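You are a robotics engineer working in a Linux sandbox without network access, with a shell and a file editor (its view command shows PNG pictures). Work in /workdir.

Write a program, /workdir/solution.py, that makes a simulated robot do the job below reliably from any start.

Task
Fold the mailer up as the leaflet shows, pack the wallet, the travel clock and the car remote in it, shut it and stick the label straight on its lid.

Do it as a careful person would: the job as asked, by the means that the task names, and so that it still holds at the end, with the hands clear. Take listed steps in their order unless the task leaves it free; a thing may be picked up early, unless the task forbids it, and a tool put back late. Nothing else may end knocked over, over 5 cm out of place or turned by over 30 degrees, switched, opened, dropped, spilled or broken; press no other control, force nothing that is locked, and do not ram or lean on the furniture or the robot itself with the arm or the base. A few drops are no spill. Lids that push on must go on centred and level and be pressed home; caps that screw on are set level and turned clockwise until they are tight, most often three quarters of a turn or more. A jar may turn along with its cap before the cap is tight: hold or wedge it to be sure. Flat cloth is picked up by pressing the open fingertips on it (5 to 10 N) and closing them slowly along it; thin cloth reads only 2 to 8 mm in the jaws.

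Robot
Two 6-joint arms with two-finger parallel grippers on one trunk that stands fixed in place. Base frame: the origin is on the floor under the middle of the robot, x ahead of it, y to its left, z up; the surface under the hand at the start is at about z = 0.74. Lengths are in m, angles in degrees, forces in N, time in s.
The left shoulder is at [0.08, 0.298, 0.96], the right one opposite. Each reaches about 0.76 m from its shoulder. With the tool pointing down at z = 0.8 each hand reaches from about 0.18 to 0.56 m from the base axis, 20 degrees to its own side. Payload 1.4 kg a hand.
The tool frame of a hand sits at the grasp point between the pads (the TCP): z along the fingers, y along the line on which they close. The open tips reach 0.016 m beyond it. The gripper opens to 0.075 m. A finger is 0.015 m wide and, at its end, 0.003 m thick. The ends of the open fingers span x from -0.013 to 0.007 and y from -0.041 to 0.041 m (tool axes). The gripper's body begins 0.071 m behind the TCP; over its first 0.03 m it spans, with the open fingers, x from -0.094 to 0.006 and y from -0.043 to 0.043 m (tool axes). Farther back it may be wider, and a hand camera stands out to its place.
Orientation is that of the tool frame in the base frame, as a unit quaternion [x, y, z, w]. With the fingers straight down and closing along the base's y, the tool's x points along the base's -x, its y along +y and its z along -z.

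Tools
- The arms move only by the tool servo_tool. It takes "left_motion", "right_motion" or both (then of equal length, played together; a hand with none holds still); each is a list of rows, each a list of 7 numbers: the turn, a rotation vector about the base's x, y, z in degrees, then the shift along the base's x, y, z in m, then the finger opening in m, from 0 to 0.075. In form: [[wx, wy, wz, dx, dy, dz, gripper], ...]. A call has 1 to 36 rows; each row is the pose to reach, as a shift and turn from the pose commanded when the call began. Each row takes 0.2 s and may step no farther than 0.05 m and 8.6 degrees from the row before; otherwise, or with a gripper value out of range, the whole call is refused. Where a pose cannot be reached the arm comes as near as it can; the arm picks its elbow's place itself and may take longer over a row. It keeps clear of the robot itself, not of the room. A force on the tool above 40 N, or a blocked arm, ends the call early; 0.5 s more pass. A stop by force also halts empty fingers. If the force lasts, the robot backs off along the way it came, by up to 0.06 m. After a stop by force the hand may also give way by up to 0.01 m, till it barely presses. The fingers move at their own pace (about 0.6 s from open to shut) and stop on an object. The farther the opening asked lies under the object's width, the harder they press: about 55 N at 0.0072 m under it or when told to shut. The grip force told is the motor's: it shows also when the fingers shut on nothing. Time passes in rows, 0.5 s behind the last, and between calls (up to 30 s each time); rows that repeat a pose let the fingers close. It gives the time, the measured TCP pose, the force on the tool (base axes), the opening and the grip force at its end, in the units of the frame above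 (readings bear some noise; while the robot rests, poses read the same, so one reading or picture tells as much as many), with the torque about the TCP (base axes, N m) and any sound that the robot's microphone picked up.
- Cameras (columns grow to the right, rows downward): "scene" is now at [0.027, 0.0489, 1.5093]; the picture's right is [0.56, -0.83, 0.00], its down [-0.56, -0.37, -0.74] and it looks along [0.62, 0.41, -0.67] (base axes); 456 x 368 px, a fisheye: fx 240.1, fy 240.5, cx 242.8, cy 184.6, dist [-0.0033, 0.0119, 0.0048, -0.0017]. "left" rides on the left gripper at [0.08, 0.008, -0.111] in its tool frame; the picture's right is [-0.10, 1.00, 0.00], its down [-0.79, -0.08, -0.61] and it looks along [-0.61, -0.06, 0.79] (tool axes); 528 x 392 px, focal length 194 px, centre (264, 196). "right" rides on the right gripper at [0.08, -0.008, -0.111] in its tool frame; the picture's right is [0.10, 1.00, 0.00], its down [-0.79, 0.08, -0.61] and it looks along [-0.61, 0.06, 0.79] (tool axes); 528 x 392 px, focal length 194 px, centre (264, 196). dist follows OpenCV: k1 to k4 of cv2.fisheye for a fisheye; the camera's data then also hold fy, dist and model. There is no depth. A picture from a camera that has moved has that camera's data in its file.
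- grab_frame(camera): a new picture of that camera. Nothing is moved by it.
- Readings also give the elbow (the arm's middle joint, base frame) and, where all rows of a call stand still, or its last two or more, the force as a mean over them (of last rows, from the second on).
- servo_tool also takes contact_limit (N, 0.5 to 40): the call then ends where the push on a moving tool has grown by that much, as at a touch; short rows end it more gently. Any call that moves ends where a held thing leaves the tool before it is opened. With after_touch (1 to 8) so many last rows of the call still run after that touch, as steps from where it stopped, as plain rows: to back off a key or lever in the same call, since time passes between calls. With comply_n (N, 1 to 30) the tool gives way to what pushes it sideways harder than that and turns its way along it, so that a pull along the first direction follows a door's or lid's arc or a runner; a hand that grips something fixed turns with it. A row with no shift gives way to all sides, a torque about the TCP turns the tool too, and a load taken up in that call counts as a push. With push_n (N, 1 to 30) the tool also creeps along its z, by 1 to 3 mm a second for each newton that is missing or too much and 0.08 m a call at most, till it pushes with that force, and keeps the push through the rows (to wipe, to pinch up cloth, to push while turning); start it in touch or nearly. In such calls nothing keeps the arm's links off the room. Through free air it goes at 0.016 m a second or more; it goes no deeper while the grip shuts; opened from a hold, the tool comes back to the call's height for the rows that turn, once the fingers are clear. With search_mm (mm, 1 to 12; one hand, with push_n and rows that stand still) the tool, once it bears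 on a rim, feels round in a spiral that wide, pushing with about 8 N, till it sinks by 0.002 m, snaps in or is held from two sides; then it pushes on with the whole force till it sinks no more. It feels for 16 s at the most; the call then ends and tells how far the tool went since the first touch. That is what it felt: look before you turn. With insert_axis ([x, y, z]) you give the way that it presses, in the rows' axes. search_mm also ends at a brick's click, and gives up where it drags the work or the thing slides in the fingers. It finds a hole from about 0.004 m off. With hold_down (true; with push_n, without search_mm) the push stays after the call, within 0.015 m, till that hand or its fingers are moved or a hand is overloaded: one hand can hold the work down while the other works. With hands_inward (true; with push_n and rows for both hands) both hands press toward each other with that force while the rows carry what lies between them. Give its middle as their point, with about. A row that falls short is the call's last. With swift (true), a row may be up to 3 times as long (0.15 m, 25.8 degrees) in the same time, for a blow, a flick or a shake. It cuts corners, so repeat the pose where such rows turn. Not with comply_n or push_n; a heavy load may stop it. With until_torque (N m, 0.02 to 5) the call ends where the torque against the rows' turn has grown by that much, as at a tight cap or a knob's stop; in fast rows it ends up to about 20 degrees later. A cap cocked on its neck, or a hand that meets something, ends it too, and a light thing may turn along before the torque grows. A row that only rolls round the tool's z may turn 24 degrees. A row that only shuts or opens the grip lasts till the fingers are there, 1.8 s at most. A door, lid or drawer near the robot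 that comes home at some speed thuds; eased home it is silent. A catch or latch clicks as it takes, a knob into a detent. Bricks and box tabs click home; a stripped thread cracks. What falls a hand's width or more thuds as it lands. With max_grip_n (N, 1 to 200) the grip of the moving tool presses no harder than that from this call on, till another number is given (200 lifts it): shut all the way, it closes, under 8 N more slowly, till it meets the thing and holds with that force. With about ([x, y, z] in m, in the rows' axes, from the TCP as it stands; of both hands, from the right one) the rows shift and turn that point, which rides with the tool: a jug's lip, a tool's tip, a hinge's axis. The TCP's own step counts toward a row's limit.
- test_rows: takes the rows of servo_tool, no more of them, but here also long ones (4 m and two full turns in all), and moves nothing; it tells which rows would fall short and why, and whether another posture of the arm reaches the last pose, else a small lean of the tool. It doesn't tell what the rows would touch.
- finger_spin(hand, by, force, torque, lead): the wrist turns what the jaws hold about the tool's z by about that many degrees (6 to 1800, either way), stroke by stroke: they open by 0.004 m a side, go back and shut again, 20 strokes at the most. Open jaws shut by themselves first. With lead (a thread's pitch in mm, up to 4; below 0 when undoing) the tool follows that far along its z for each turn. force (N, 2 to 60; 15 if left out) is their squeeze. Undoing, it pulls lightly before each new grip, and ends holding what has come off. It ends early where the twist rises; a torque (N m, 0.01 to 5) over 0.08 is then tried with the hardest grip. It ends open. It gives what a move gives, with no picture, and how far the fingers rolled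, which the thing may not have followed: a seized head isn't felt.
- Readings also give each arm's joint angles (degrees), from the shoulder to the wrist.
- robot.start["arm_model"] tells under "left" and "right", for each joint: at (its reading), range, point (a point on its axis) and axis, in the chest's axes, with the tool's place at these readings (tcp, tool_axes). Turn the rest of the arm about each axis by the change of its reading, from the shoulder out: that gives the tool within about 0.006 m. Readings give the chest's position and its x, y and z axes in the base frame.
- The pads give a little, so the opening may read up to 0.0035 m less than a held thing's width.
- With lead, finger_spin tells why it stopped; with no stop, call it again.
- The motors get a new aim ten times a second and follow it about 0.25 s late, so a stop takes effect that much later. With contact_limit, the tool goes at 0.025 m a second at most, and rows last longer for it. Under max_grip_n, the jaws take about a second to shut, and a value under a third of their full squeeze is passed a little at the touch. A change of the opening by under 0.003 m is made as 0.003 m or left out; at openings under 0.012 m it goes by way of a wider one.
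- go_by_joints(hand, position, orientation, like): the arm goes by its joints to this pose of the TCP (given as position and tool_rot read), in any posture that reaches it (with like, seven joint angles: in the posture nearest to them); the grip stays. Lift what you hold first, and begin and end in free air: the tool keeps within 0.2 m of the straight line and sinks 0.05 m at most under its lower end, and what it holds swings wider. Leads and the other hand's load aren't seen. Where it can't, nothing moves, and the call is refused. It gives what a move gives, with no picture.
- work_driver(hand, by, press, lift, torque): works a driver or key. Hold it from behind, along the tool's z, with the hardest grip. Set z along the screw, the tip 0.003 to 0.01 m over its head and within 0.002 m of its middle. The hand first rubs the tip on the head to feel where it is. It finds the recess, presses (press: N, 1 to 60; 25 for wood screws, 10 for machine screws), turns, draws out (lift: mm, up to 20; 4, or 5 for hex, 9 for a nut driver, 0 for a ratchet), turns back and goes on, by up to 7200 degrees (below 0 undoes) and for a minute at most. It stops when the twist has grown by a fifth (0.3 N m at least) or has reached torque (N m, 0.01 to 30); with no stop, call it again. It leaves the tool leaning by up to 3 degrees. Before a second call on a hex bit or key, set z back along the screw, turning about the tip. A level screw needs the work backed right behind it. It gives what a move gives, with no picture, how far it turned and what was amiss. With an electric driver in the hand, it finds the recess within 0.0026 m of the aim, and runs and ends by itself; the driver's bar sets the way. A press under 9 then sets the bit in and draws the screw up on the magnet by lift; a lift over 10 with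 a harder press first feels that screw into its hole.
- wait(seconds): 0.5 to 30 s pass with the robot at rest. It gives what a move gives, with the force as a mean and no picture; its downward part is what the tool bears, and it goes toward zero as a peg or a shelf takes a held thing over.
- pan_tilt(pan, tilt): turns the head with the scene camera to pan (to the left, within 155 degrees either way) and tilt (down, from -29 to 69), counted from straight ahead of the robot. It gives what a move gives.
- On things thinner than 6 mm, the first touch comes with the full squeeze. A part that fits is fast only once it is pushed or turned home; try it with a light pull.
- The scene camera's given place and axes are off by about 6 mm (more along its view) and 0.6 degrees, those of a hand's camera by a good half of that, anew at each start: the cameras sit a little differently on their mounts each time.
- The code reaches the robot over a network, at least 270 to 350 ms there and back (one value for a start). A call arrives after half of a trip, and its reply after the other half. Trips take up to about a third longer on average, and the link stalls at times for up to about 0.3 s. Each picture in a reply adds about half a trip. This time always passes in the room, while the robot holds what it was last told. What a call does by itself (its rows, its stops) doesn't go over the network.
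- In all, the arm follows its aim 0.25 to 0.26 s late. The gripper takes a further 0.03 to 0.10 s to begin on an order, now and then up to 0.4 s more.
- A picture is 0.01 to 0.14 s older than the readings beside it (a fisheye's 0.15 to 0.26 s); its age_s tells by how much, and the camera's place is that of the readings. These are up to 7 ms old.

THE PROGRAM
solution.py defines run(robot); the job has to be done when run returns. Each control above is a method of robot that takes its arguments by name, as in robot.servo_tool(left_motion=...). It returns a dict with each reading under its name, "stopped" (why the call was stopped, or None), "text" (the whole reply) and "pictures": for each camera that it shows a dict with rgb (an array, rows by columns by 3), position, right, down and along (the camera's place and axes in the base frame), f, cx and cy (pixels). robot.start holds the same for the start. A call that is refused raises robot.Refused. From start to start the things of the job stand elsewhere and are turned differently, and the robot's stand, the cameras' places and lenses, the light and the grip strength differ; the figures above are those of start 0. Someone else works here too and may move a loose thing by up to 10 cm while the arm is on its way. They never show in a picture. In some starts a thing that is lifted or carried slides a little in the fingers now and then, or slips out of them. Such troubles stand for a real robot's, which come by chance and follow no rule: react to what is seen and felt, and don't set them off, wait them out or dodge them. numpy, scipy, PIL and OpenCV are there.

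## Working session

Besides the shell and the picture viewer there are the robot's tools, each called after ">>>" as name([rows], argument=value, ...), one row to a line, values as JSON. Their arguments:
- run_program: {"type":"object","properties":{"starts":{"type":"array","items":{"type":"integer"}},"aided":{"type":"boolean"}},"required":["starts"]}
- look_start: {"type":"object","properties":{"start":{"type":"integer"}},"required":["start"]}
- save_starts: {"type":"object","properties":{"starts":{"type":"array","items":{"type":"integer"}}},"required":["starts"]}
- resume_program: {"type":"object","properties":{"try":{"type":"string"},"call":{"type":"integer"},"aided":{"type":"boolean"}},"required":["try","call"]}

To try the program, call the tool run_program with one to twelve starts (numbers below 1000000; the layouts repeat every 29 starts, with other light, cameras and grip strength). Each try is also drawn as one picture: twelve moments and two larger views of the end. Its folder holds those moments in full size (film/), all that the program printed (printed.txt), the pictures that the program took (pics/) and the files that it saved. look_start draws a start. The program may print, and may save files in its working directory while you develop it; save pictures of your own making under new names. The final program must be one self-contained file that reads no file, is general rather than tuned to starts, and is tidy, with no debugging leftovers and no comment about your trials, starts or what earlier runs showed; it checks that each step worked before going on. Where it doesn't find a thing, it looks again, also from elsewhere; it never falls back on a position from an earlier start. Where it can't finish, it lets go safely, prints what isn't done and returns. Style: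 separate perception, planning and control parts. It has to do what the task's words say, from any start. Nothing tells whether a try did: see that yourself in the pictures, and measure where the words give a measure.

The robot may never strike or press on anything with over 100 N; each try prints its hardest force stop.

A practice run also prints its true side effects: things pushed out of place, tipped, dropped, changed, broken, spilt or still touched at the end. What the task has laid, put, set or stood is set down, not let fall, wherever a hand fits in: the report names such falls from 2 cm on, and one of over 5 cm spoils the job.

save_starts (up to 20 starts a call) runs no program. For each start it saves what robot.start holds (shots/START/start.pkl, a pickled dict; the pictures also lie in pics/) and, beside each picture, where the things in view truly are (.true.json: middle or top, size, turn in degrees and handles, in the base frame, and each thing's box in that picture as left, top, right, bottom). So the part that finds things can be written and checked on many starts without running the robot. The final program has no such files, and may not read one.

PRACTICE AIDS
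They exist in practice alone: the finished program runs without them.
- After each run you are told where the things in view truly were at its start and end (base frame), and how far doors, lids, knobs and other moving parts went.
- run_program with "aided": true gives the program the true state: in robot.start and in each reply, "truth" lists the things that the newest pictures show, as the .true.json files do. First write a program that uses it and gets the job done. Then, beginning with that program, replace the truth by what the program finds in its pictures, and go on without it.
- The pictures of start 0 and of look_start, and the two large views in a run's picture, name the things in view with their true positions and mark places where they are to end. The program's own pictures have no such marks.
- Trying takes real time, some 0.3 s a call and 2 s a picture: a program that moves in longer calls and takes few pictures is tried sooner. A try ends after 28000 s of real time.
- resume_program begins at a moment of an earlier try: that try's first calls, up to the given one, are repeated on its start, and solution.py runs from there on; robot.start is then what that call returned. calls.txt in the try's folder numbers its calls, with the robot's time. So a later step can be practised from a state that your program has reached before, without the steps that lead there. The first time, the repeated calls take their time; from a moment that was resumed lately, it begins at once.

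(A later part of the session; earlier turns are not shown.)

```bash
cd /workdir; ls; ls src dev; wc src/*.py; cat src/1_model.py
```

```text
__pycache__
dev
pics
runs
shots
solution.py
src
start0
v
dev:
__pycache__
cal96.pkl
clear.py
d1.py
d2.py
devrun.py
dry.py
flatfit.py
geo.py
harness.py
kin.py
ld.py
lib0.py
lib1.py
lib2.py
lib3.py
lib4.py
lib5.py
lib6.py
mk.sh
mock.py
opt.py
out.sh
p4.pkl
p4b.pkl
r.sh
res.sh
s066.py
s_left.py
show.py
t1.py
t10.py
t11.py
t12.py
t13.py
t14.py
t15.py
t16.py
t17.py
t18.py
t19.py
t2.py
t20.py
t21.py
t22.py
t23.py
t24.py
t25.py
t3.py
t4.py
t5.py
t6.py
t7.py
t8.py
t9.py
u1.py
u2.py
u3.py
u4.py
u5.py
u6.py
u7.py
util.py
view.py
worlds
wrap.py

src:
1_model.py
2_perception.py
3_planning.py
4_control.py
5_job.py
   328   1978  14617 src/1_model.py
   423   2724  23350 src/2_perception.py
   704   4771  37121 src/3_planning.py
   220   1151  10834 src/4_control.py
   391   1627  17838 src/5_job.py
  2066  12251 103760 total
"""Folds the mailer, packs the wallet, the clock and the remote in it, shuts it and sticks the label on its lid.

Lengths are in mm, angles in degrees and forces in N. The world frame is the base frame raised to the table top, and
a pose on the table is (x, y, yaw). The mailer's own frame lies under the middle of its base, with x along its length
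to the right and y toward the lid.

The parts of this file: models, perception, planning, control and the job itself.
"""
import copy
import itertools
import re
from collections import namedtuple
from functools import partial

import cv2
import numpy as np
from scipy.ndimage import map_coordinates
from scipy.sparse.csgraph import dijkstra
from scipy.spatial.distance import cdist
from scipy.spatial.transform import Rotation

X, Y, Z = 0, 1, 2
RIGHT, LEFT = 1, -1
SIDES = (RIGHT, LEFT)
NAME = {RIGHT: 'right', LEFT: 'left'}
TABLE_TOP = np.array([0., 0., 740.])


class Trouble(Exception):
    """A step did not work."""


# ======================================================================================================================
# Models
# ======================================================================================================================

def rot(axis, angle):
    """Rotation matrices about a coordinate axis."""
    cos, sin = cs(angle)
    i, j = (axis + 1) % 3, (axis + 2) % 3
    R = np.zeros(np.shape(angle) + (3, 3))
    R[..., axis, axis] = 1
    R[..., i, i] = R[..., j, j] = cos
    R[..., j, i], R[..., i, j] = sin, -sin
    return R


def cs(angle):
    return np.array([np.cos(np.radians(angle)), np.sin(np.radians(angle))])


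def bearing(x, y):
    return np.degrees(np.arctan2(y, x))


def wrap(angle, period=360):
    return (angle + period / 2) % period - period / 2


def ramp(x, xs, ys):
    return float(np.interp(x, xs, ys))


def unit(v):
    return v / (np.linalg.norm(v, axis=-1, keepdims=True) + 1e-12)


def rotation(vector):
    return Rotation.from_rotvec(np.radians(vector)).as_matrix()


def turn_between(start, end):
    """The rotation vector that takes one set of axes to another."""
    return np.degrees(Rotation.from_matrix(end @ np.swapaxes(start, -1, -2)).as_rotvec())


def apply(R, v):
    return (R @ np.asarray(v, float)[..., None])[..., 0]


def frame(pose):
    """Axes and origin of poses on the table."""
    pose = np.asarray(pose, float)
    return rot(Z, pose[..., 2]), pose * [1, 1, 0]


def to_world(pose, points):
    R, t = frame(pose)
    return np.asarray(points, float) @ np.swapaxes(R, -1, -2) + (t if t.ndim == 1 else t[..., None, :])


def to_local(pose, points):
    R, t = frame(pose)
    return (np.asarray(points, float) - t) @ R


class Arm:
    """One arm's kinematics. The errors are the joints' offsets and the camera's and the shoulder's turn and shift."""

    JOINTS = (((0, 0, 0), Z), ((20, 0, 0), Y), ((0, 0, 264), Y), ((-60, 0, 245), Y), ((0, 0, 74), X), ((0, 0, 0), Z))
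    TOOL = np.array([44.3, 0, 166.2])
    LOW, HIGH = np.array([-148, -88, 20, -88, -88, -118]), np.array([148, 118, 175, 88, 88, 118])
    WEIGHTS = 9.81 * np.array([1.47, 0.98, 0.47, 0.4, 0.7])
    SAG = np.array([0, 0.05, 0.05, 0.48, 1.1, 1.1])            # degrees per N m, beyond the motors' readings
    GIVE = SAG + np.degrees(1 / np.array([80, 80, 80, 16, 11.5, 11]))
    CAMERA_TURN = {LEFT: (-28.47, -31.35, 91.76), RIGHT: (-30.6, -27.71, 81.09)}

    # The body as spheres (x, y, z, radius): of one finger, of the hand and of the links by their number.
    FINGER = np.array([(0, 1, 9, 8), (-6, 2, -3, 11), (-2, 4, -20, 12), (-19, 4, -20, 13), (-2, 7, -38, 14),
                       (-22, 7, -38, 14), (-42, 7, -41, 14), (-4, 12, -53, 16), (-30, 12, -53, 16),
                       (-58, 12, -53, 16), (-84, 12, -54, 15)], float)
    HAND = np.array([(x, y, -73, 19) for x in (-80, -55, -30, -5) for y in (-28, 0, 28)]
                    + [(-44, 0, z, 31) for z in (-100, -125, -150, -175)] + [(-82, 0, -96, 18), (83, 0, -116, 24)]
                    + [(x, 0, -116, 10) for x in (0, 16, 32, 48)], float)
    LINKS = {1: np.array([(0, 0, z, 45) for z in range(44, 265, 55)], float),
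             2: np.array([(-60, 0, z, 36) for z in range(0, 246, 35)], float),
             3: np.array([(0, -15, 0, 38), (0, 15, 0, 38), (-35, 0, 30, 28), (-35, 0, 74, 32), (-58, 0, 74, 32),
                          (-80, 0, 74, 32)], float)}

    def __init__(self, side, errors=np.zeros(18)):
        self.offsets = errors[:6]
        self.camera_axes = rotation(errors[6:9]) @ rotation(self.CAMERA_TURN[side])
        self.camera_place = [80, -8 * side, -111] + errors[9:12]
        self.base_axes = rotation(errors[12:15])
        self.base = [60, -300 * side, 220] + errors[15:]

    def links(self, q):
        """Axes and origin of each link, and last of the tool."""
        R, p, links = self.base_axes, self.base + np.zeros(q.shape[:-1] + (3,)), []
        for j, (offset, axis) in enumerate(self.JOINTS):
            p = p + apply(R, offset)
            R = R @ rot(axis, q[..., j])
            links.append((R, p))
        return links + [(R, p + apply(R, self.TOOL))]

    def tool(self, q):
        return self.links(q)[-1]

    def camera(self, q):
        R, p = self.tool(q)
        return R @ self.camera_axes, p + apply(R, self.camera_place)

    def solve(self, R, p):
        """Joint angles for poses of the tool. Where a pose is too far, the elbow comes out beyond its limit."""
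        wrist = (p - apply(R, self.TOOL) - self.base) @ self.base_axes
        swing = bearing(wrist[..., 0], wrist[..., 1])
        M = rot(Z, -swing) @ self.base_axes.T @ R
        pitch = bearing(M[..., 2, 2], M[..., 0, 2]) % 360
        ahead = np.hypot(wrist[..., 0], wrist[..., 1]) - 20 - 74 * cs(pitch)[1]
        up = wrist[..., 2] - 74 * cs(pitch)[0]
        upper, fore, span = 264, np.hypot(60, 245), np.hypot(ahead, up)
        bend = np.degrees(np.arccos(np.clip((span ** 2 - upper ** 2 - fore ** 2) / (2 * upper * fore), -1, 1)))
        shoulder = bearing(up, ahead) - bearing(upper + fore * cs(bend)[0], fore * cs(bend)[1])
        elbow = bend + bearing(245, 60)
        side_bend = -np.degrees(np.arcsin(np.clip(M[..., 1, 2], -1, 1)))
        roll = bearing(M[..., 1, 1], M[..., 1, 0])
        return np.stack([swing, shoulder, elbow, pitch - shoulder - elbow, side_bend, roll], -1)

    def slack(self, q):
        """How far the joints are from their ends."""
        return np.minimum(q - self.LOW, self.HIGH - q).min(-1)

    def torques(self, links, point, force, torque=0):
        """The joints' torques (N m) that go with a force at a point of the last link, and a torque on it."""
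        return np.stack([((np.cross(point - p, force) / 1000 + torque) * R[..., axis]).sum(-1)
                         for (R, p), (_, axis) in zip(links, self.JOINTS)], -1)

    def sag(self, q):
        """How far the arm's weight bends the links."""
        links = self.links(q)
        p = [origin for _, origin in links]
        middles = [(p[1] + p[2]) / 2, (p[2] + p[3]) / 2, (p[3] + p[4]) / 2, p[4], p[4] + apply(links[5][0], (5, 0, 80))]
        return self.SAG * sum(self.torques(links, middle, (0, 0, -weight)) * (np.arange(6) <= j + 1)
                              for j, (middle, weight) in enumerate(zip(middles, self.WEIGHTS)))

    def from_motors(self, motors):
        return motors + self.offsets + self.sag(motors)

    def to_motors(self, q):
        return q - self.offsets - self.sag(q - self.offsets)

    def spheres(self, q, grip, load=np.zeros((0, 4))):
        """Middles and radii of the spheres that cover the arm and what it holds."""
        links = self.links(q)
        finger = self.FINGER + [0, grip / 2, 0, 0]
        groups = [(links[j], balls) for j, balls in self.LINKS.items()]
        groups.append((links[-1], np.vstack([self.HAND, finger, finger * [1, -1, 1, 1], load])))
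        middles = [balls[:, :3] @ np.swapaxes(R, -1, -2) + p[..., None, :] for (R, p), balls in groups]
        return np.concatenate(middles, -2), np.concatenate([balls[:, 3] for _, balls in groups])


class Solid:
    """A convex prism with points along its edges. A shape is a list of (solid, axes, origin)."""

    def __init__(self, outline, bottom, top, spacing=5):
        count = len(outline)
        self.outline = np.array(outline, float)
        self.corners = np.array([(x, y, z) for z in (top, bottom) for x, y in outline], float)
        low, high = self.corners.min(0), self.corners.max(0)
        self.middle, self.half = (low + high) / 2, (high - low) / 2
        ends = [(base + i, base + (i + 1) % count) for base in (0, count) for i in range(count)]
        ends += [(i, i + count) for i in range(count) if top - bottom > 2 * spacing]
        self.starts, finishes = self.corners[np.array(ends).T]
        self.tangents = unit(finishes - self.starts)
        counts = (np.linalg.norm(finishes - self.starts, axis=1) / spacing).astype(int)
        self.edge_of = np.repeat(np.arange(len(ends)), counts)
        along = np.concatenate([(np.arange(n) + 0.5) / max(n, 1) for n in counts])[:, None]
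        self.points = self.starts[self.edge_of] * (1 - along) + finishes[self.edge_of] * along

    def distance(self, points):
        """Signed distance of points in the solid's frame from the box around it."""
        beyond = np.abs(points - self.middle) - self.half
        return np.linalg.norm(np.maximum(beyond, 0), axis=-1) + np.minimum(beyond.max(-1), 0)


def rectangle(x0, x1, y0, y1):
    return [(x0, y0), (x1, y0), (x1, y1), (x0, y1)]


def block(width, length, height, bottom=0, spacing=5):
    return Solid(rectangle(-width / 2, width / 2, -length / 2, length / 2), bottom, bottom + height, spacing)


def moved(shape, R, t):
    return [(solid, R @ axes, R @ origin + t) for solid, axes, origin in shape]


def alone(solid, axes=np.eye(3), origin=(0, 0, 0)):
    return [(solid, axes, np.array(origin, float))]


def corners_of(shape):
    return np.concatenate([solid.corners @ R.T + t for solid, R, t in shape])


def edge_points(shape, every):
    return np.concatenate([solid.points[::every] @ R.T + t for solid, R, t in shape])


Panel = namedtuple('Panel', 'parent hinge axis sense solid')
BOARD = 3


def part(side, name):
    return f'{NAME[side]} {name}'


def mailer_panels():
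    """The panels of the flat blank, each after the one on which it hinges."""
    def panel(parent, hinge, axis, sense, outline):
        return Panel(parent, np.array([*hinge, BOARD / 2]), axis, sense, Solid(outline, 0, BOARD))

    tuck = [(83, 215), (83, 260), (77, 274.5), (63, 280.5)]
    ear = np.array([(95, 52.5), (140.6, 57), (140.6, 102.5), (115.6, 117.2), (95, 118.7)])
    wing = np.array([(87, 123), (110, 128.2), (130.3, 142.2), (149.6, 163.5), (149.6, 186.9), (87, 209)])
    inner = np.array([(176, -46.6), (246.2, -43.6), (246.2, 43.6), (176, 46.6)])
    panels = {'base': panel(None, (0, 0), X, 0, rectangle(-98, 98, -49, 49)),
              'front': panel('base', (0, -49), X, -1, rectangle(-95, 95, -120.7, -49)),
              'back': panel('base', (0, 49), X, 1, rectangle(-95, 95, 49, 120)),
              'lid': panel('back', (0, 120), X, 1, rectangle(-87, 87, 120, 215)),
              'tuck': panel('lid', (0, 215), X, 1, tuck + [(-x, y) for x, y in tuck[::-1]])}
    for side in SIDES:
        for name, parent, x, outline in (('front ear', 'front', 95, ear * [1, -1]),
                                         ('back ear', 'back', 95, ear),
                                         ('wing', 'lid', 87, wing),
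                                         ('outer', 'base', 98, np.array(rectangle(98, 170, -50.9, 50.9))),
                                         ('top', part(side, 'outer'), 170, np.array(rectangle(170, 176, -47, 47))),
                                         ('inner', part(side, 'top'), 176, inner)):
            panels[part(side, name)] = panel(parent, (side * x, 0), Y, -side, outline * [side, 1])
    return panels


PANELS = mailer_panels()


def panel_frames(folds):
    frames = {'base': (np.eye(3), np.zeros(3))}
    for name, panel in PANELS.items():
        if panel.parent:
            R, t = frames[panel.parent]
            fold = rot(panel.axis, panel.sense * folds.get(name, 0))
            frames[name] = R @ fold, R @ (panel.hinge - fold @ panel.hinge) + t
    return frames


def mailer_shape(folds):
    return [(PANELS[name].solid, R, t) for name, (R, t) in panel_frames(folds).items()]


ITEM_SIZES = {'remote': (34, 78, 16), 'clock': (50, 72, 16), 'wallet': (56, 92, 16)}
FEEDER_HEIGHT = 75
SHAPES = {**{name: alone(block(*size, spacing=3)) for name, size in ITEM_SIZES.items()},
          'feeder': alone(block(120, 118, FEEDER_HEIGHT), origin=(0, 48, 0)),
          'label': alone(block(62, 70, 0.3, FEEDER_HEIGHT, spacing=2))}
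TRUNK = alone(Solid(rectangle(-150, 160, -450, 450), 60, 150, 500)) + alone(block(70, 70, 700, 150, 500))


class World:
    """What is known of the things: the table's outline, their poses and the mailer's folds."""

    def __init__(self):
        self.table = np.array(rectangle(150, 900, -750, 750), float)
        self.leaflet = []
        self.poses = {}
        self.folds = {name: 0. for name in PANELS if name != 'base'}
        self.loose = set()                  # the folds that are creased and free to spring

    def shape(self, name, pose=None):
        shape = mailer_shape(self.folds) if name == 'mailer' else SHAPES[name]
        return moved(shape, *frame(self.poses[name] if pose is None else pose))

    def furniture(self):
        """What is to stay untouched: the trunk, the room beyond the table's far sides, the feeder and the leaflet."""
        (_, right), (far, left) = self.table.min(0), self.table.max(0)
        wall = block(2000, 2000, 1000, spacing=2000)
        walls = [(wall, np.eye(3), np.array([x, y, 0.])) for x, y in ((far + 1020, 0), (0, left + 1020), (0, right - 1020))]
        return TRUNK + walls + self.leaflet + sum((self.shape(name) for name in ('feeder', 'label') if name in self.poses), [])

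    def obstacles(self, but=()):
        loose = [name for name in ('mailer', *ITEM_SIZES) if name in self.poses and name not in but]
        return self.furniture() + sum((self.shape(name) for name in loose), [])

    def inside_table(self, points):
        """How far points lie within the table's outline."""
        along = unit(np.roll(self.table, -1, 0) - self.table)
        inward = along[:, ::-1] * [-1, 1]
        inward *= np.sign(((self.table.mean(0) - self.table) * inward).sum(1))[:, None]
        return (np.asarray(points)[..., :2] @ inward.T - (self.table * inward).sum(1)).min(-1)
```

```bash
cd /workdir; cat src/3_planning.py
```

```text
# ======================================================================================================================
# Planning
# ======================================================================================================================

def stance(forward, lean=0, yaw=0, heading=0):
    """Tool axes. With all angles 0 the fingers point down and close along x, and the camera is toward -y. The tool is
    turned by yaw, leant to +x, its tips are swung to +y, and the whole is turned by heading."""
    return rot(Z, heading) @ rot(X, forward) @ rot(Y, lean) @ rot(Z, yaw + 90) @ np.diag([-1., 1, -1])


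class Aim:
    """A waypoint of a hand: where a point of the tool is to be, the tool's axes, the opening and the force to exert.

    The tool's point lies between the tips, or on the inner face of finger 1 or -1, edge toward the camera and depth
    behind the tips. The way to it is made at pace mm a row, and it is held for dwell rows.
    """

    def __init__(self, point, axes, grip=0, force=(0, 0, 0), finger=0, edge=0, depth=0, torque=(0, 0, 0), pace=10, dwell=0):
        self.point, self.axes, self.grip = np.array(point, float), axes, grip
        self.force, self.torque = np.array(force, float), np.array(torque, float)
        self.at = np.array([edge, finger * grip / 2, 16 - depth], float)
        self.pace, self.dwell = pace, dwell

    def but(self, **changes):
        changed = copy.copy(self)
        changed.__dict__.update(changes)
        return changed

    def shifted(self, shift, **changes):
        return self.but(point=self.point + shift, **changes)

    def for_side(self, side):
        """The same waypoint for the right hand, and its mirror image for the left."""
        mirror, swap = np.array([side, 1, 1]), np.array([1, side, 1])
        return self.but(point=mirror * self.point, axes=mirror[:, None] * self.axes * swap, at=swap * self.at,
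                        force=mirror * self.force, torque=side * mirror * self.torque)

    def moved(self, R, t):
        return self.but(point=apply(R, self.point) + t, axes=R @ self.axes, force=apply(R, self.force),
                        torque=apply(R, self.torque))

    def placed(self, pose):
        return self.moved(*frame(pose))

    def drawn_back(self, distance, **changes):
        return self.shifted(-distance * self.axes[..., 2], **changes)

    @property
    def tool(self):
        return self.axes, self.point - apply(self.axes, self.at)


def placed(aims, side, pose):
    return [aim.for_side(side).placed(pose) for aim in aims]


def pose_change(start, end):
    change = np.array(end, float) - start
    change[..., 2] = wrap(change[..., 2])
    return change


def poses_between(start, end):
    return np.linspace(start, end, 2 + int(np.linalg.norm((end - start) * POSE_WEIGHTS) / 20))[1:]


def parked(side):
    return Aim((200, -500 * side, 265), stance(0, 0, -40 * side, -90), 75, dwell=2)


def sweep(make, start, stop, step=5, pace=10, dwell=0):
    """The waypoints that a function makes for evenly spaced values."""
    values = np.linspace(start, stop, int(np.ceil(abs(stop - start) / step)) + 1)
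    return [make(value).but(pace=pace, dwell=dwell * (value == stop)) for value in values]


# ---- Room and routes -------------------------------------------------------------------------------------------------

def clearance(middles, radii, shape):
    """How far sets of spheres keep from a shape."""
    return np.min([(solid.distance((middles - t) @ R) - radii).min(-1) for solid, R, t in shape], axis=0)


def room_for(arm, aim, obstacles):
    """The room (mm) that waypoints leave to the obstacles and to the ends of the arm's joints."""
    q = arm.solve(*aim.tool)
    pushed = q + arm.GIVE * arm.torques(arm.links(q), aim.point, aim.force, aim.torque)
    return np.minimum(3 * np.minimum(arm.slack(q), arm.slack(pushed)), clearance(*arm.spheres(q, aim.grip), obstacles))


def find_route(start, goal, samples, room, weights, margin):
    """The shortest way over sample points on which room() keeps a margin, or what it has near the two ends."""
    ends = np.array([start, goal], float)
    allowed = np.minimum(room(ends) - 2, margin)

    def free(points):
        return room(points) >= np.minimum(margin, (allowed + 0.12 * cdist(points * weights, ends * weights)).min(1))

    def passable(a, b):
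        return free(np.linspace(a, b, 3 + int(np.linalg.norm((b - a) * weights) / 12))).all()

    if passable(*ends):
        return ends
    nodes = np.vstack([ends, samples[free(samples)]])
    lengths = cdist(nodes * weights, nodes * weights) + 40
    checked = set()
    for _ in range(400):
        _, previous = dijkstra(lengths, indices=1, return_predecessors=True)
        if previous[0] < 0:
            break
        route = [0]
        while route[-1] != 1:
            route.append(previous[route[-1]])
        for a, b in zip(route, route[1:]):
            if (a, b) not in checked and not passable(nodes[a], nodes[b]):
                lengths[a, b] = lengths[b, a] = np.inf
                break
            checked.add((a, b))
        else:
            return nodes[route]
    return None


def arm_route(hand, goal, grip, obstacles, other):
    """Joint angles by way of which a hand gets to a goal, clear of the obstacles, the table and the other arm."""
    other_middles, other_radii = other.spheres()

    def room(q):
        middles, radii = hand.arm.spheres(q, grip, hand.load)
        apart = cdist(middles.reshape(-1, 3), other_middles).reshape(*middles.shape[:2], -1) - other_radii
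        own = np.linalg.norm(middles[:, 19:, None] - middles[:, None, :5], axis=-1) - radii[:5]
        return np.min([clearance(middles, radii, obstacles), (middles[..., 2] - radii).min(1), 8 * hand.arm.slack(q),
                       (apart.min(2) - radii).min(1), (own.min(2) - radii[19:]).min(1)], axis=0)

    random = np.random.default_rng(0)
    for margin, scatter in ((22, 14), (14, 22), (8, 10), (3, 18)):
        share = np.clip(random.uniform(-0.3, 1.3, (400, 1)), 0, 1)
        samples = hand.q + share * (goal - hand.q) + random.normal(0, scatter, (400, 6)) * random.uniform(0.3, 1.3, (400, 1))
        route = find_route(hand.q, goal, samples, room, np.array([7, 7, 6, 3.5, 3.5, 1.5]), margin)
        if route is not None:
            return route
    raise Trouble('a hand finds no free way')


# ---- Manoeuvres ------------------------------------------------------------------------------------------------------
# Each is a list of waypoints in the mailer's frame, written for the right hand. It begins in free air. A hold ends
# holding and is left by running it backward; the others end in free air.

def hold_far_outer_wall(press=16):
    def down(z):
        return Aim((-142, 10, z), stance(10, 35), edge=5)

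    return [down(50), down(3), down(3).but(force=np.array([-3., 0, -press]), dwell=1)]


def prise_inner_wall(push=8):
    """A fingertip bears on the cut edge of the flat inner wall and takes it up by friction."""
    def edge(x, z, inward=0, down=0, **timing):
        return Aim((x, -22, z), stance(10, 10), 25, (-inward, 0, -down), finger=-1, edge=5, **timing)

    def arc(angle, radius=70.2, effort=1):
        c, s = cs(angle)
        along, across = effort * ramp(angle, [30, 70], [push, 4]), effort * min(1.7, 0.16 * angle)
        return Aim((176 + radius * c, -22, 0.5 + radius * s), stance(10, 10 + 0.1 * angle), 25,
                   (-along * c - across * s, 0, across * c - along * s), finger=-1, edge=5)

    return [edge(256, 60), edge(256, 10), edge(256, 1), edge(256, 1, 0, 1.5, dwell=1), edge(249, 0, 2, 1.5, pace=3),
            edge(246, 0, 4, 3, pace=3, dwell=1), edge(246, 0, push, 3, dwell=4),
            *sweep(arc, 4, 40, 4, pace=4), *sweep(arc, 45, 100, pace=6, dwell=3),
            arc(100, effort=0), arc(100, 95, 0), Aim((215, -22, 115), stance(10, 10), 25, pace=15)]


def on_inner_wall(angle, forward=0, grip=0, radius=48, press=0, tilt=0, shift=(0, 0, 0), **timing):
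    """The jaws round the inner wall, with the base tilted about its front (tilt > 0) or back hinge."""
    c, s = cs(angle)
    hinge, T = np.array([0, -49 if tilt > 0 else 49, 1.5]), rot(X, tilt)
    point = T @ ([175 + radius * c, 0, 2 + radius * s] - hinge) + hinge + shift
    return Aim(point, T @ rot(Y, 90 - angle) @ stance(forward), grip, (0, 0, -press), depth=16, **timing)


def hold_inner_wall(angle, upright=90, press=2):
    return [on_inner_wall(angle, grip=30, radius=110), on_inner_wall(angle, grip=30, dwell=3), on_inner_wall(angle, dwell=3),
            *sweep(lambda a: on_inner_wall(a, press=2), angle + 2, upright), on_inner_wall(upright, press=press, dwell=1)]


TILTS = {'front': (80, -18, 1.0), 'back': (-75, 55, 1.2)}     # the tilt, the hands' lead and the slide per degree


def regrip_inner_wall(before, after):
    return [on_inner_wall(90, before, dwell=1), on_inner_wall(90, before, 12, dwell=2),
            on_inner_wall(90, after, 12, dwell=2), on_inner_wall(90, after, dwell=3)]


def tilt_base(wall):
    """Both hands tip the base over a long wall's hinge, which breaks that crease."""
    peak, lead, slide = TILTS[wall]

    def at(tilt, press):
        return on_inner_wall(90, lead, press=press, tilt=tilt, shift=(0, slide * tilt, 0))

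    return [at(0, 0), *sweep(lambda t: at(t, 5), peak / 16, peak, dwell=3), *sweep(lambda t: at(t, 2), peak * 15 / 16, 0)]


def push_front_wall(angle, peak, x=-50):
    """The shut fingertips push the front wall over from behind."""
    def at(a, effort=1, off=0):
        c, s = cs(a)
        force = effort * ramp(a, [40, 80, 145], [0.5, 3, 3.5])
        if a < 90:
            return Aim((x, -52 - 72 * c - 1.5 * s - off, 72 * s - 13.5), stance(18, 15, 90), force=(0, force, 0))
        return Aim((x, -49 - 57 * c - 4.5 * s, 1.5 + 57 * s - 3 * c), stance(18, 15, 90), force=(0, force * s, force * c))

    first = at(angle, 0, 15)
    return [first.shifted((0, 0, 85 - first.point[2])), first, at(angle, 0), *sweep(at, angle + 5, peak, pace=6, dwell=3),
            *sweep(lambda a: at(a, 0), peak - 5, 70, 10), Aim((x, -90, 130), stance(18, 15, 90), pace=20)]


def push_back_wall(angle, peak):
    """One finger, reaching in from the side behind the lid, pushes lid and back wall over."""
    def at(a, effort=1, x=62, off=0):
        c, s = cs(a)
        normal = np.array([0, -s, c])
        along = stance(ramp(a, [35, 90, 130, 155], [25, 0, 5, -8]), ramp(a, [35, 90, 145], [55, 55, 35]))[:, 2]
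        closing = np.array([0, -cs(min(a, 135))[1], cs(min(a, 135))[0]])
        closing = unit(closing - along * (along @ closing))
        gap = 1.5 + off + (83 - x) * max(0, -along @ normal) / abs(along[0])
        return Aim(np.array([x, 49 + 192 * c, 1.5 + 192 * s]) - gap * normal, np.stack([np.cross(closing, along), closing, along], 1),
                   50, effort * ramp(a, [35, 80, 145], [0.3, 1.2, 1.3]) * normal, finger=-1)

    return [at(angle, 0, 125, 16), at(angle, 0, off=16), at(angle, 0), *sweep(at, angle + 5, peak, pace=12, dwell=3),
            *sweep(lambda a: at(a, 0), peak - 5, 80, pace=15), at(80, 0, off=20), at(80, 0, 170, 20).but(pace=20)]


def hold_front_wall(angle, press=16):
    def at(a, grip, up=0, down=0, **timing):
        c, s = cs(a)
        return Aim((38 + up / 2, -49 - (32 + up) * c, 1.5 + (32 + up) * s), rot(X, 90 - a) @ stance(0, 28, 90), grip,
                   (0, 0, -down), **timing)

    return [at(angle, 30, 110, pace=20), at(angle, 30, dwell=3), at(angle, 0, dwell=3), at(90, 0, down=min(press, 4)),
            at(90, 0, down=press, dwell=1)]


def shut_tips():
    depth = np.arange(0, 50, 1.5)
    front, back = np.interp(depth, [0, 56], [-7, -52]), np.interp(depth, [0, 76], [6, 10])
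    thickness = np.interp(depth, [0, 20, 40, 55], [3, 7, 12, 18])
    return np.concatenate([np.stack([x, k * thickness, -depth], 1) for x in (front, back, (front + back) / 2) for k in (1, -1)])


def behind_panel(name, folds, spot, axes, force=0., off=0., inward=0.):
    """The shut fingers just touching a panel's outer face near a spot of the flat blank."""
    R, t = panel_frames(folds)[name]
    skin = shut_tips() @ axes.T @ R
    outline = np.float32(PANELS[name].solid.outline)
    over = np.array([cv2.pointPolygonTest(outline, tuple(map(float, p)), False) > 0 for p in skin[:, :2] + spot])
    over[0] = True
    return Aim(R @ [*spot, -skin[over, 2].max() - off] + t, axes, force=force * R[:, 2] - inward * R[:, 0])


def fold_ear(wall, wall_angle, peak):
    """The shut fingers push an ear round from behind, past its place, as it springs back."""
    def at(a, effort=1, out=37, up=38, off=0):
        force = effort * ramp(a, [0, 15, 150], [0, 1.8, 2.8])
        give = 0.18 * force * cs(a)[0] * up if wall_angle < 85 else 0
        if wall == 'front':
            axes = stance(*(ramp(a, [0, 60, 150], ys) for ys in ([28, 32, 25], [30, 30, 52], [-45, -45, -25])))
            spot, inward = (95 + out, -49 - up), 0
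        else:
            axes = stance(50, ramp(a, [0, 20, 110, 150], [30, 24, 26, 12]), ramp(a, [0, 20, 60, 110, 150], [-38, -30, -30, -15, 0]))
            spot, inward = (95 + out, 49 + up), effort * ramp(a, [0, 10, 30, 50], [0, 1.5, 1.5, 0])
        ear = part(RIGHT, f'{wall} ear')
        return behind_panel(ear, {wall: wall_angle + give, ear: a}, spot, axes, force, off, inward)

    if wall == 'front':
        approach = [at(0, up=100, off=15), at(0, off=12)]
    else:
        approach = [Aim((200, 60, 110), stance(50, 30, -38)), at(0, 0, 60, 50, 14).but(pace=20), at(0, 0, off=4).but(dwell=2)]
    return [*approach, *sweep(at, 5, peak, pace=5, dwell=3), *sweep(lambda a: at(a, 0), peak - 8, 70, 10),
            at(70, 0, up=100, off=10)]


def hoist_side(inner):
    """The jaws take the inner wall and draw the outer wall up by it, which breaks the outer wall's crease."""
    def at(outer, fold, grip=0, push=0, radius=48, **timing):
        (c, s), (c2, s2) = cs(outer), cs(outer + fold)
        return Aim((98 + 77 * c + radius * c2, 0, 2 + 77 * s + radius * s2), rot(Y, 90 - outer - fold) @ stance(35), grip,
                   (-push * c, 0, -push * s), depth=16, **timing)

    return [at(0, inner, 30, radius=110), at(0, inner, 30, dwell=2), at(0, inner, dwell=3),
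            *sweep(lambda a: at(0, a), inner + 3, 80), *sweep(lambda a: at(a, 80), 5, 20),
            *sweep(lambda a: at(a, 100 - a, push=3), 25, 70, dwell=3),
            *sweep(lambda a: at(a, ramp(a, [35, 65], [50, 35])), 65, 35), at(35, 50, 30, dwell=3), at(35, 50, 30, radius=110, pace=20)]


def on_roll(z, grip, press=0, x=95, swing=0, heel=0, **timing):
    """The palm on the rolled-over side, a finger each side of it. heel is the inner tip's push against the palm."""
    axes = rot(Y, -swing) @ stance(44)
    return Aim((x, -32, z), axes, grip, (0, 0, -press), edge=8, depth=76, torque=np.cross(axes @ [-0.008, 0, 0.073], (heel, 0, 0)),
               **timing)


def roll_side():
    """The open jaws catch outer and inner wall as a V, stand it up and close it."""
< truncated lines 307-450 >
...ox(name, forward):
    R, t, _ = PACKING[name]
    hold, loose = grasp(name, forward).moved(R, t).but(grip=0), ITEM_SIZES[name][0] + 5
    over = hold.shifted((0, -8, 86 - t[2]), pace=15)
    return [over.shifted((0, -70, 25)), over.but(dwell=1), hold.but(pace=8, dwell=2), hold.but(grip=loose, dwell=3),
            over.but(grip=loose, pace=10), over.shifted((0, -70, 25), grip=loose, pace=20)]


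def rake(axes, start, end):
    """A fingertip on top of an item draws it over the table."""
    top = Aim((*start[:2], 16), axes)
    pull = 2 * unit(np.r_[end[:2] - start[:2], 0])
    there = top.shifted(np.r_[end[:2] - start[:2], 0])
    return [top.shifted((0, 0, 35)), top, top.but(force=np.array([0, 0, -5.]), dwell=1), there.but(force=pull - [0, 0, 5], dwell=1),
            there, there.shifted((0, 0, 40))]


def peel_label():
    """In the label's frame: the jaws shut on its free end and lift it off the feeder."""
    def at(y, up, grip=0, **timing):
        return Aim((0, y, FEEDER_HEIGHT + up), stance(42, 0, 90), grip, **timing)

    return [at(-45, 60, 44, dwell=2), at(-25, 3, 44), at(-24, 1, 44, dwell=1), at(-24, 4, 24, dwell=2), at(-24, 6, 12, dwell=2),
            at(-24, 7, dwell=3), at(-20, 25, pace=3), at(-20, 40, pace=3), at(-24, 80, pace=5)]


LABEL_SPOT = 15
LID_TOP = 74


def over_lid(y, z, grip=0, **how):
    return Aim((LABEL_SPOT, y, z), stance(58, 0, 90), grip, **how)


def lay_label():
    return [over_lid(-15, 160), over_lid(-15, 120, dwell=2), over_lid(-15, 106, pace=3), over_lid(-20, 96, pace=3),
            over_lid(-24, 86, pace=3), over_lid(-25, 80, pace=3, dwell=1)]


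def leave_label():
    return [over_lid(-25, 80, 8, finger=1, dwell=3), over_lid(-47, 79, 8, finger=1, pace=3), over_lid(-75, 110, 8, finger=1)]


def dab(x, y, press):
    at = Aim((x, y, LID_TOP), stance(0, 35, 90))
    return [at.shifted((0, 0, 25), pace=15), at, at.but(force=np.array([0., 0, -press]), dwell=2)]


# ---- Where the work is done ------------------------------------------------------------------------------------------

USUAL_PLACE = np.array([410., 35, -90])
POSE_WEIGHTS = np.array([1, 1, 4])
Stage = namedtuple('Stage', 'outline rests waypoints')


def both(name, angle):
    return {part(side, name): angle for side in SIDES}


def landmarks(aims, spacing=22):
    """A few waypoints that stand for many: the outermost first, till every other one is near one of them."""
    marks = np.array([np.r_[aim.tool[1], 90 * aim.axes.ravel(), 2 * aim.force, aim.grip / 2] for aim in aims])
    chosen = [np.linalg.norm(marks - marks.mean(0), axis=1).argmax()]
    while (apart := cdist(marks, marks[chosen]).min(1)).max() > spacing:
        chosen.append(apart.argmax())
    return [aims[n] for n in chosen]


def work_stages():
    """For each stage: points on the mailer's edges, the points that the table has to bear and the hands' waypoints."""
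    def by(sides, *manoeuvres):
        return [(side, aim.for_side(side)) for aim in landmarks(sum(manoeuvres, [])) for side in sides]

    def stage(folds, rests, waypoints):
        return Stage(edge_points(mailer_shape(folds), 6), np.c_[rectangle(*rests), np.zeros(4)], waypoints)

    base, hold, raised = (-98, 98, -49, 49), hold_inner_wall(47), both('inner', 47)
    boxed = {name: 90 for name in PANELS if name not in ('lid', 'tuck', *both('wing', 0))}
    front = by(SIDES, hold_front_wall(80))
    stages = {'prise': stage({}, (-256, 256, -47, 47), by(SIDES, hold_far_outer_wall(), prise_inner_wall(), hold)),
              'tilt': stage(raised, (-95, 95, -66, 120), by(SIDES, hold, tilt_base('front'), tilt_base('back'))),
              'walls': stage({**raised, 'front': 30, 'back': 25}, base, by([RIGHT], hold_inner_wall(47, 72, 12)) + by(SIDES, hold)
                             + by([LEFT], push_front_wall(35, 145), push_back_wall(30, 145)) + front)}
    for side in SIDES:
        stages[NAME[side]] = stage({**raised, 'front': 80, 'back': 80}, base, front + by(
            [side], fold_ear('back', 80, 150), fold_ear('front', 90, 145), push_back_wall(60, 105), hoist_side(47), roll_side(),
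            lean_on_roll(24), leave_roll()))
    packing = [(side, aim) for name, side in zip(PACKING, (RIGHT, LEFT, LEFT)) for aim in put_in_box(name, PACKING[name][2][0])]
    stages['pack'] = stage(boxed, base, packing + front)
    stages['shut'] = stage(boxed, base, by(SIDES, hold_tuck(), fold_wing(160)) + by([LEFT], hold_wing(83), dab(0, 22, 8)) + front
                           + by([RIGHT], crease_tuck(), fold_tuck(), lower_lid(), press_lid_home(), lay_label(), leave_label()))
    return stages


class Planner:
    """Chooses where the mailer and the items are to lie, and how they get there."""

    HUB = np.array([[0., 35, 0]])       # the point of the flat blank round which the fingers press to move it

    def __init__(self, world, hands):
        self.world, self.hands = world, hands
        self.stages = work_stages()
        self.places = {}

    def room(self, side, aims, obstacles):
        return np.min([room_for(self.hands[side].arm, aim, obstacles) for aim in aims], axis=0)

    def stage_room(self, name, poses):
        stage, furniture = self.stages[name], self.world.furniture()
        room = np.minimum(clearance(to_world(poses, stage.outline), 0, furniture),
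                          2 * self.world.inside_table(to_world(poses, stage.rests)).min(1))
        for side, aim in stage.waypoints:
            live = room > 0
            if live.any():
                room[live] = np.minimum(room[live], self.room(side, [aim.placed(poses[live])], furniture))
        return room.clip(max=24)

    def plan_places(self):
        """The mailer stays where it is from stage to stage, as long as that leaves room."""
        grid = np.array(list(itertools.product(range(335, 480, 15), range(-5, 240, 20), range(-114, -65, 8))), float)
        place = USUAL_PLACE
        for name in self.stages:
            if self.stage_room(name, place[None])[0] < 16:
                room = self.stage_room(name, grid)
                if room.max() <= 0:
                    raise Trouble('there is no room to work on the table')
                ways = cdist(grid * POSE_WEIGHTS, [place * POSE_WEIGHTS, USUAL_PLACE * POSE_WEIGHTS]).sum(1)
                place = grid[np.argmax(np.where(room > 0, room - 0.02 * ways, -np.inf))]
            self.places[name] = place

    def is_placed(self, name):
        """Whether the mailer lies near enough to its place for a stage."""
        poses = np.array([self.world.poses['mailer'], self.places[name]])
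        here, there = self.stage_room(name, poses)
        return here > max(min(there - 6, 10), 0) and np.linalg.norm(pose_change(*poses) * POSE_WEIGHTS) < 45

    def blank_route(self):
        """Closely spaced poses by which the flat blank gets to its first place."""
        start, furniture, outline = self.world.poses['mailer'], self.world.furniture(), self.stages['prise'].outline

        def room(poses):
            hub = to_world(poses, self.HUB)[:, 0]
            return np.min([clearance(to_world(poses, outline), 0, furniture), self.world.inside_table(hub) - 50,
                           540 - hub[:, 0], hub[:, 0] - 240, 260 - np.abs(hub[:, 1])], axis=0)

        change, random = pose_change(start, self.places['prise']), np.random.default_rng(0)
        for margin, extra in itertools.product((20, 8), (0, -360 * np.sign(change[2]))):
            goal = start + change + [0, 0, extra]
            samples = start + random.uniform(0, 1, (300, 1)) * (goal - start) + random.normal(0, (70, 70, 15), (300, 3))
            route = find_route(start, goal, samples, room, POSE_WEIGHTS, margin)
            if route is not None:
                return np.vstack([start, *(poses_between(a, b) for a, b in zip(route, route[1:]))])
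        raise Trouble('the blank cannot be brought to where it is to be folded')

    def drag_stroke(self, route):
        """The waypoints by which two fingertips take the blank along as much of a route as they can, and its pose then."""
        route = route[np.maximum.accumulate(np.abs(route[:, 2] - route[0, 2])) < 66]
        across = np.r_[cs(-90 - (route[:, 2].min() + route[:, 2].max()) / 2), 0]
        plans = {}
        for side in SIDES:
            points = to_world(route, self.HUB + 80 * side * across)[:, 0] + [0, 0, BOARD]
            axes = [stance(ramp(x, [230, 450, 620], [-10, 10, 40]), 25 * side, side * ramp(x, [230, 330], [50, 0]), -90) for x in points[:, 0]]
            ways = unit(np.diff(points, axis=0, prepend=points[:1]))
            aims = [Aim(point, R, force=2 * way - [0, 0, 6], pace=12) for point, R, way in zip(points, axes, ways)]
            down, up = (aim.but(force=np.zeros(3)) for aim in (aims[0], aims[-1]))
            plans[side] = [down.shifted((0, 0, 40)), down, *aims, up.but(force=aims[0].force, dwell=2), up, up.shifted((0, 0, 40))]
        return plans, route[-1]

    def work_space(self, names, route):
        """Spheres that cover what the mailer and the hands take up low over the table in some stages and on a route."""
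        clouds = [to_world(self.places[name], self.stages[name].outline) for name in names]
        clouds += [to_world(pose, self.stages['prise'].outline) for pose in route]
        balls = [np.c_[np.vstack(clouds), np.full(sum(map(len, clouds)), 10.)]]
        for name in names:
            for side, aim in self.stages[name].waypoints:
                arm = self.hands[side].arm
                balls.append(np.column_stack(arm.spheres(arm.solve(*aim.placed(self.places[name]).tool), aim.grip)))
        balls = np.vstack(balls)
        balls = balls[balls[:, 2] - balls[:, 3] < 35]
        return balls[:, :3], balls[:, 3]

    def grasps(self, name, pose, leads, obstacles, need=8):
        """The grasps (side, lead, turn of the item's frame) that have room at a pose of an item, the best first."""
        found = []
        for side, (rank, lead), turn in itertools.product(SIDES, enumerate(leads), (0, 180)):
            room = self.room(side, take_up(grasp(name, lead).placed(pose + [0, 0, turn])), obstacles)
            if room > need:
                facing = cs(pose[2] + turn + 90) @ unit(pose[:2] - self.hands[side].arm.base[:2])
                found.append((min(room, 25) - rank + 6 * facing - side * pose[1] / 40, side, lead, turn))
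        return [choice[1:] for choice in sorted(found, reverse=True)]

    def resting_place(self, name, side, lead, turn, space):
        """The nearest pose out of the way at which a grasp can set an item down, and from which it can be packed."""
        world, base = self.world, self.hands[side].arm.base
        poses = np.array([(x, y, bearing(x - base[0], y - base[1]) - 90 + twist)
                          for x in range(220, 600, 25) for y in -side * np.arange(100, 700, 25) for twist in (0, -30, 30)])
        others = world.obstacles(but=(name, 'mailer'))
        room = np.min([self.room(side, take_up(grasp(name, PACKING[name][2][0]).placed(poses)), others) - 10,
                       self.room(side, take_up(grasp(name, lead).placed(poses)), others),
                       clearance(to_world(poses, edge_points(SHAPES[name], 4)), 0, others) - 30, world.inside_table(poses) - 60], axis=0)
        poses = poses[room > 10]
        order = np.argsort(np.linalg.norm(pose_change(world.poses[name] + [0, 0, turn], poses) * [1, 1, 0.7], axis=1))
        for margin in (45, 22):
            for pose in poses[order]:
                if clearance(*space, world.shape(name, pose)) > margin:
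                    return pose
        return None

    def raking(self, name):
        """The hand and the waypoints that draw an item to where the jaws can take it, and its pose then."""
        start, obstacles = self.world.poses[name], self.world.obstacles(but=(name,))
        side = min(SIDES, key=lambda side: np.linalg.norm(start[:2] - self.hands[side].arm.base[:2]))
        heading = bearing(*(start[:2] - self.hands[side].arm.base[:2]))
        for margin, distance, swerve in itertools.product((10, -20), range(70, 280, 35), (0, -25, 25, -50, 50, -90, 90, 180)):
            end = start - np.r_[distance * cs(heading + swerve), 0]
            way = to_world(poses_between(start, end)[1:], edge_points(SHAPES[name], 4))
            if (clearance(way, 0, obstacles).min() < margin or self.world.inside_table(end) < 60
                    or not self.grasps(name, end, ANY_LEAD, obstacles, 14)):
                continue
            for lead, yaw in itertools.product((15, 0, 30, 42, 52, 62), (0, 90, -90)):
                aims = rake(stance(lead, 0, yaw, heading - 90), start, end)
                if (lead < 50 or yaw) and self.room(side, aims, self.world.furniture()) > 5:
                    return side, aims, end
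        raise Trouble(f'the {name} is out of reach')

    def calibration_views(self, side, count=8):
        """Views of the flat blank that between them tell most about an arm's errors, in a handy order."""
        arm, random = self.hands[side].arm, np.random.default_rng(1)
        spots = to_world(self.world.poses['mailer'], random.uniform((-70, -30, 0), (70, 110, 0), (600, 3)))
        forward, lean, yaw, height = random.uniform((-20, -25, -60, 130), (45, 50, 130, 230), (600, 4)).T
        axes = stance(forward, side * lean, side * yaw, -90)
        sight = axes @ [-0.2, 0, 0.98]
        points = spots + sight * (height / sight[:, 2])[:, None] - axes @ [50, 0, 0]
        views = [Aim((*point[:2], z), R, 75, depth=16, dwell=2) for point, z, R in zip(points, height, axes)]
        batch = views[0].but(point=np.array([view.point for view in views]), axes=axes)
        usable = np.flatnonzero((self.room(side, [batch], self.world.obstacles()) > 25) & (sight[:, 2] < -0.6))
        q = arm.solve(*batch.tool)
        R, p = arm.camera(q[usable])
        nudged = [Arm(side, errors) for errors in np.diag(Calibration.ARM_SPREAD)]
        slopes = np.stack([np.hstack([5 * turn_between(R, R1), p1 - p])
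                           for R1, p1 in (other.camera(q[usable] + other.offsets) for other in nudged)], -1)
        gains, known, chosen = np.swapaxes(slopes, 1, 2) @ slopes, np.eye(18), []
        for _ in range(min(count, len(usable))):
            best = np.linalg.slogdet(known + gains)[1].argmax()
            known, gains[best] = known + gains[best], 0
            chosen.append(usable[best])
        tour = [min(chosen, key=lambda n: sight[n, 2])] if chosen else []
        while len(tour) < len(chosen):
            tour.append(min((n for n in chosen if n not in tour), key=lambda n: np.abs(q[n] - q[tour[-1]]).max()))
        return [views[n] for n in tour]

    def watch_point(self, side):
        pose, obstacles = self.world.poses['mailer'], self.world.obstacles()
        pose = np.r_[pose[:2], np.clip(wrap(pose[2] + 90), -15, 15) - 90]
        return next((aim for aim in placed(watch_points(), side, pose) if self.room(side, [aim], obstacles) > 12), parked(side))
```

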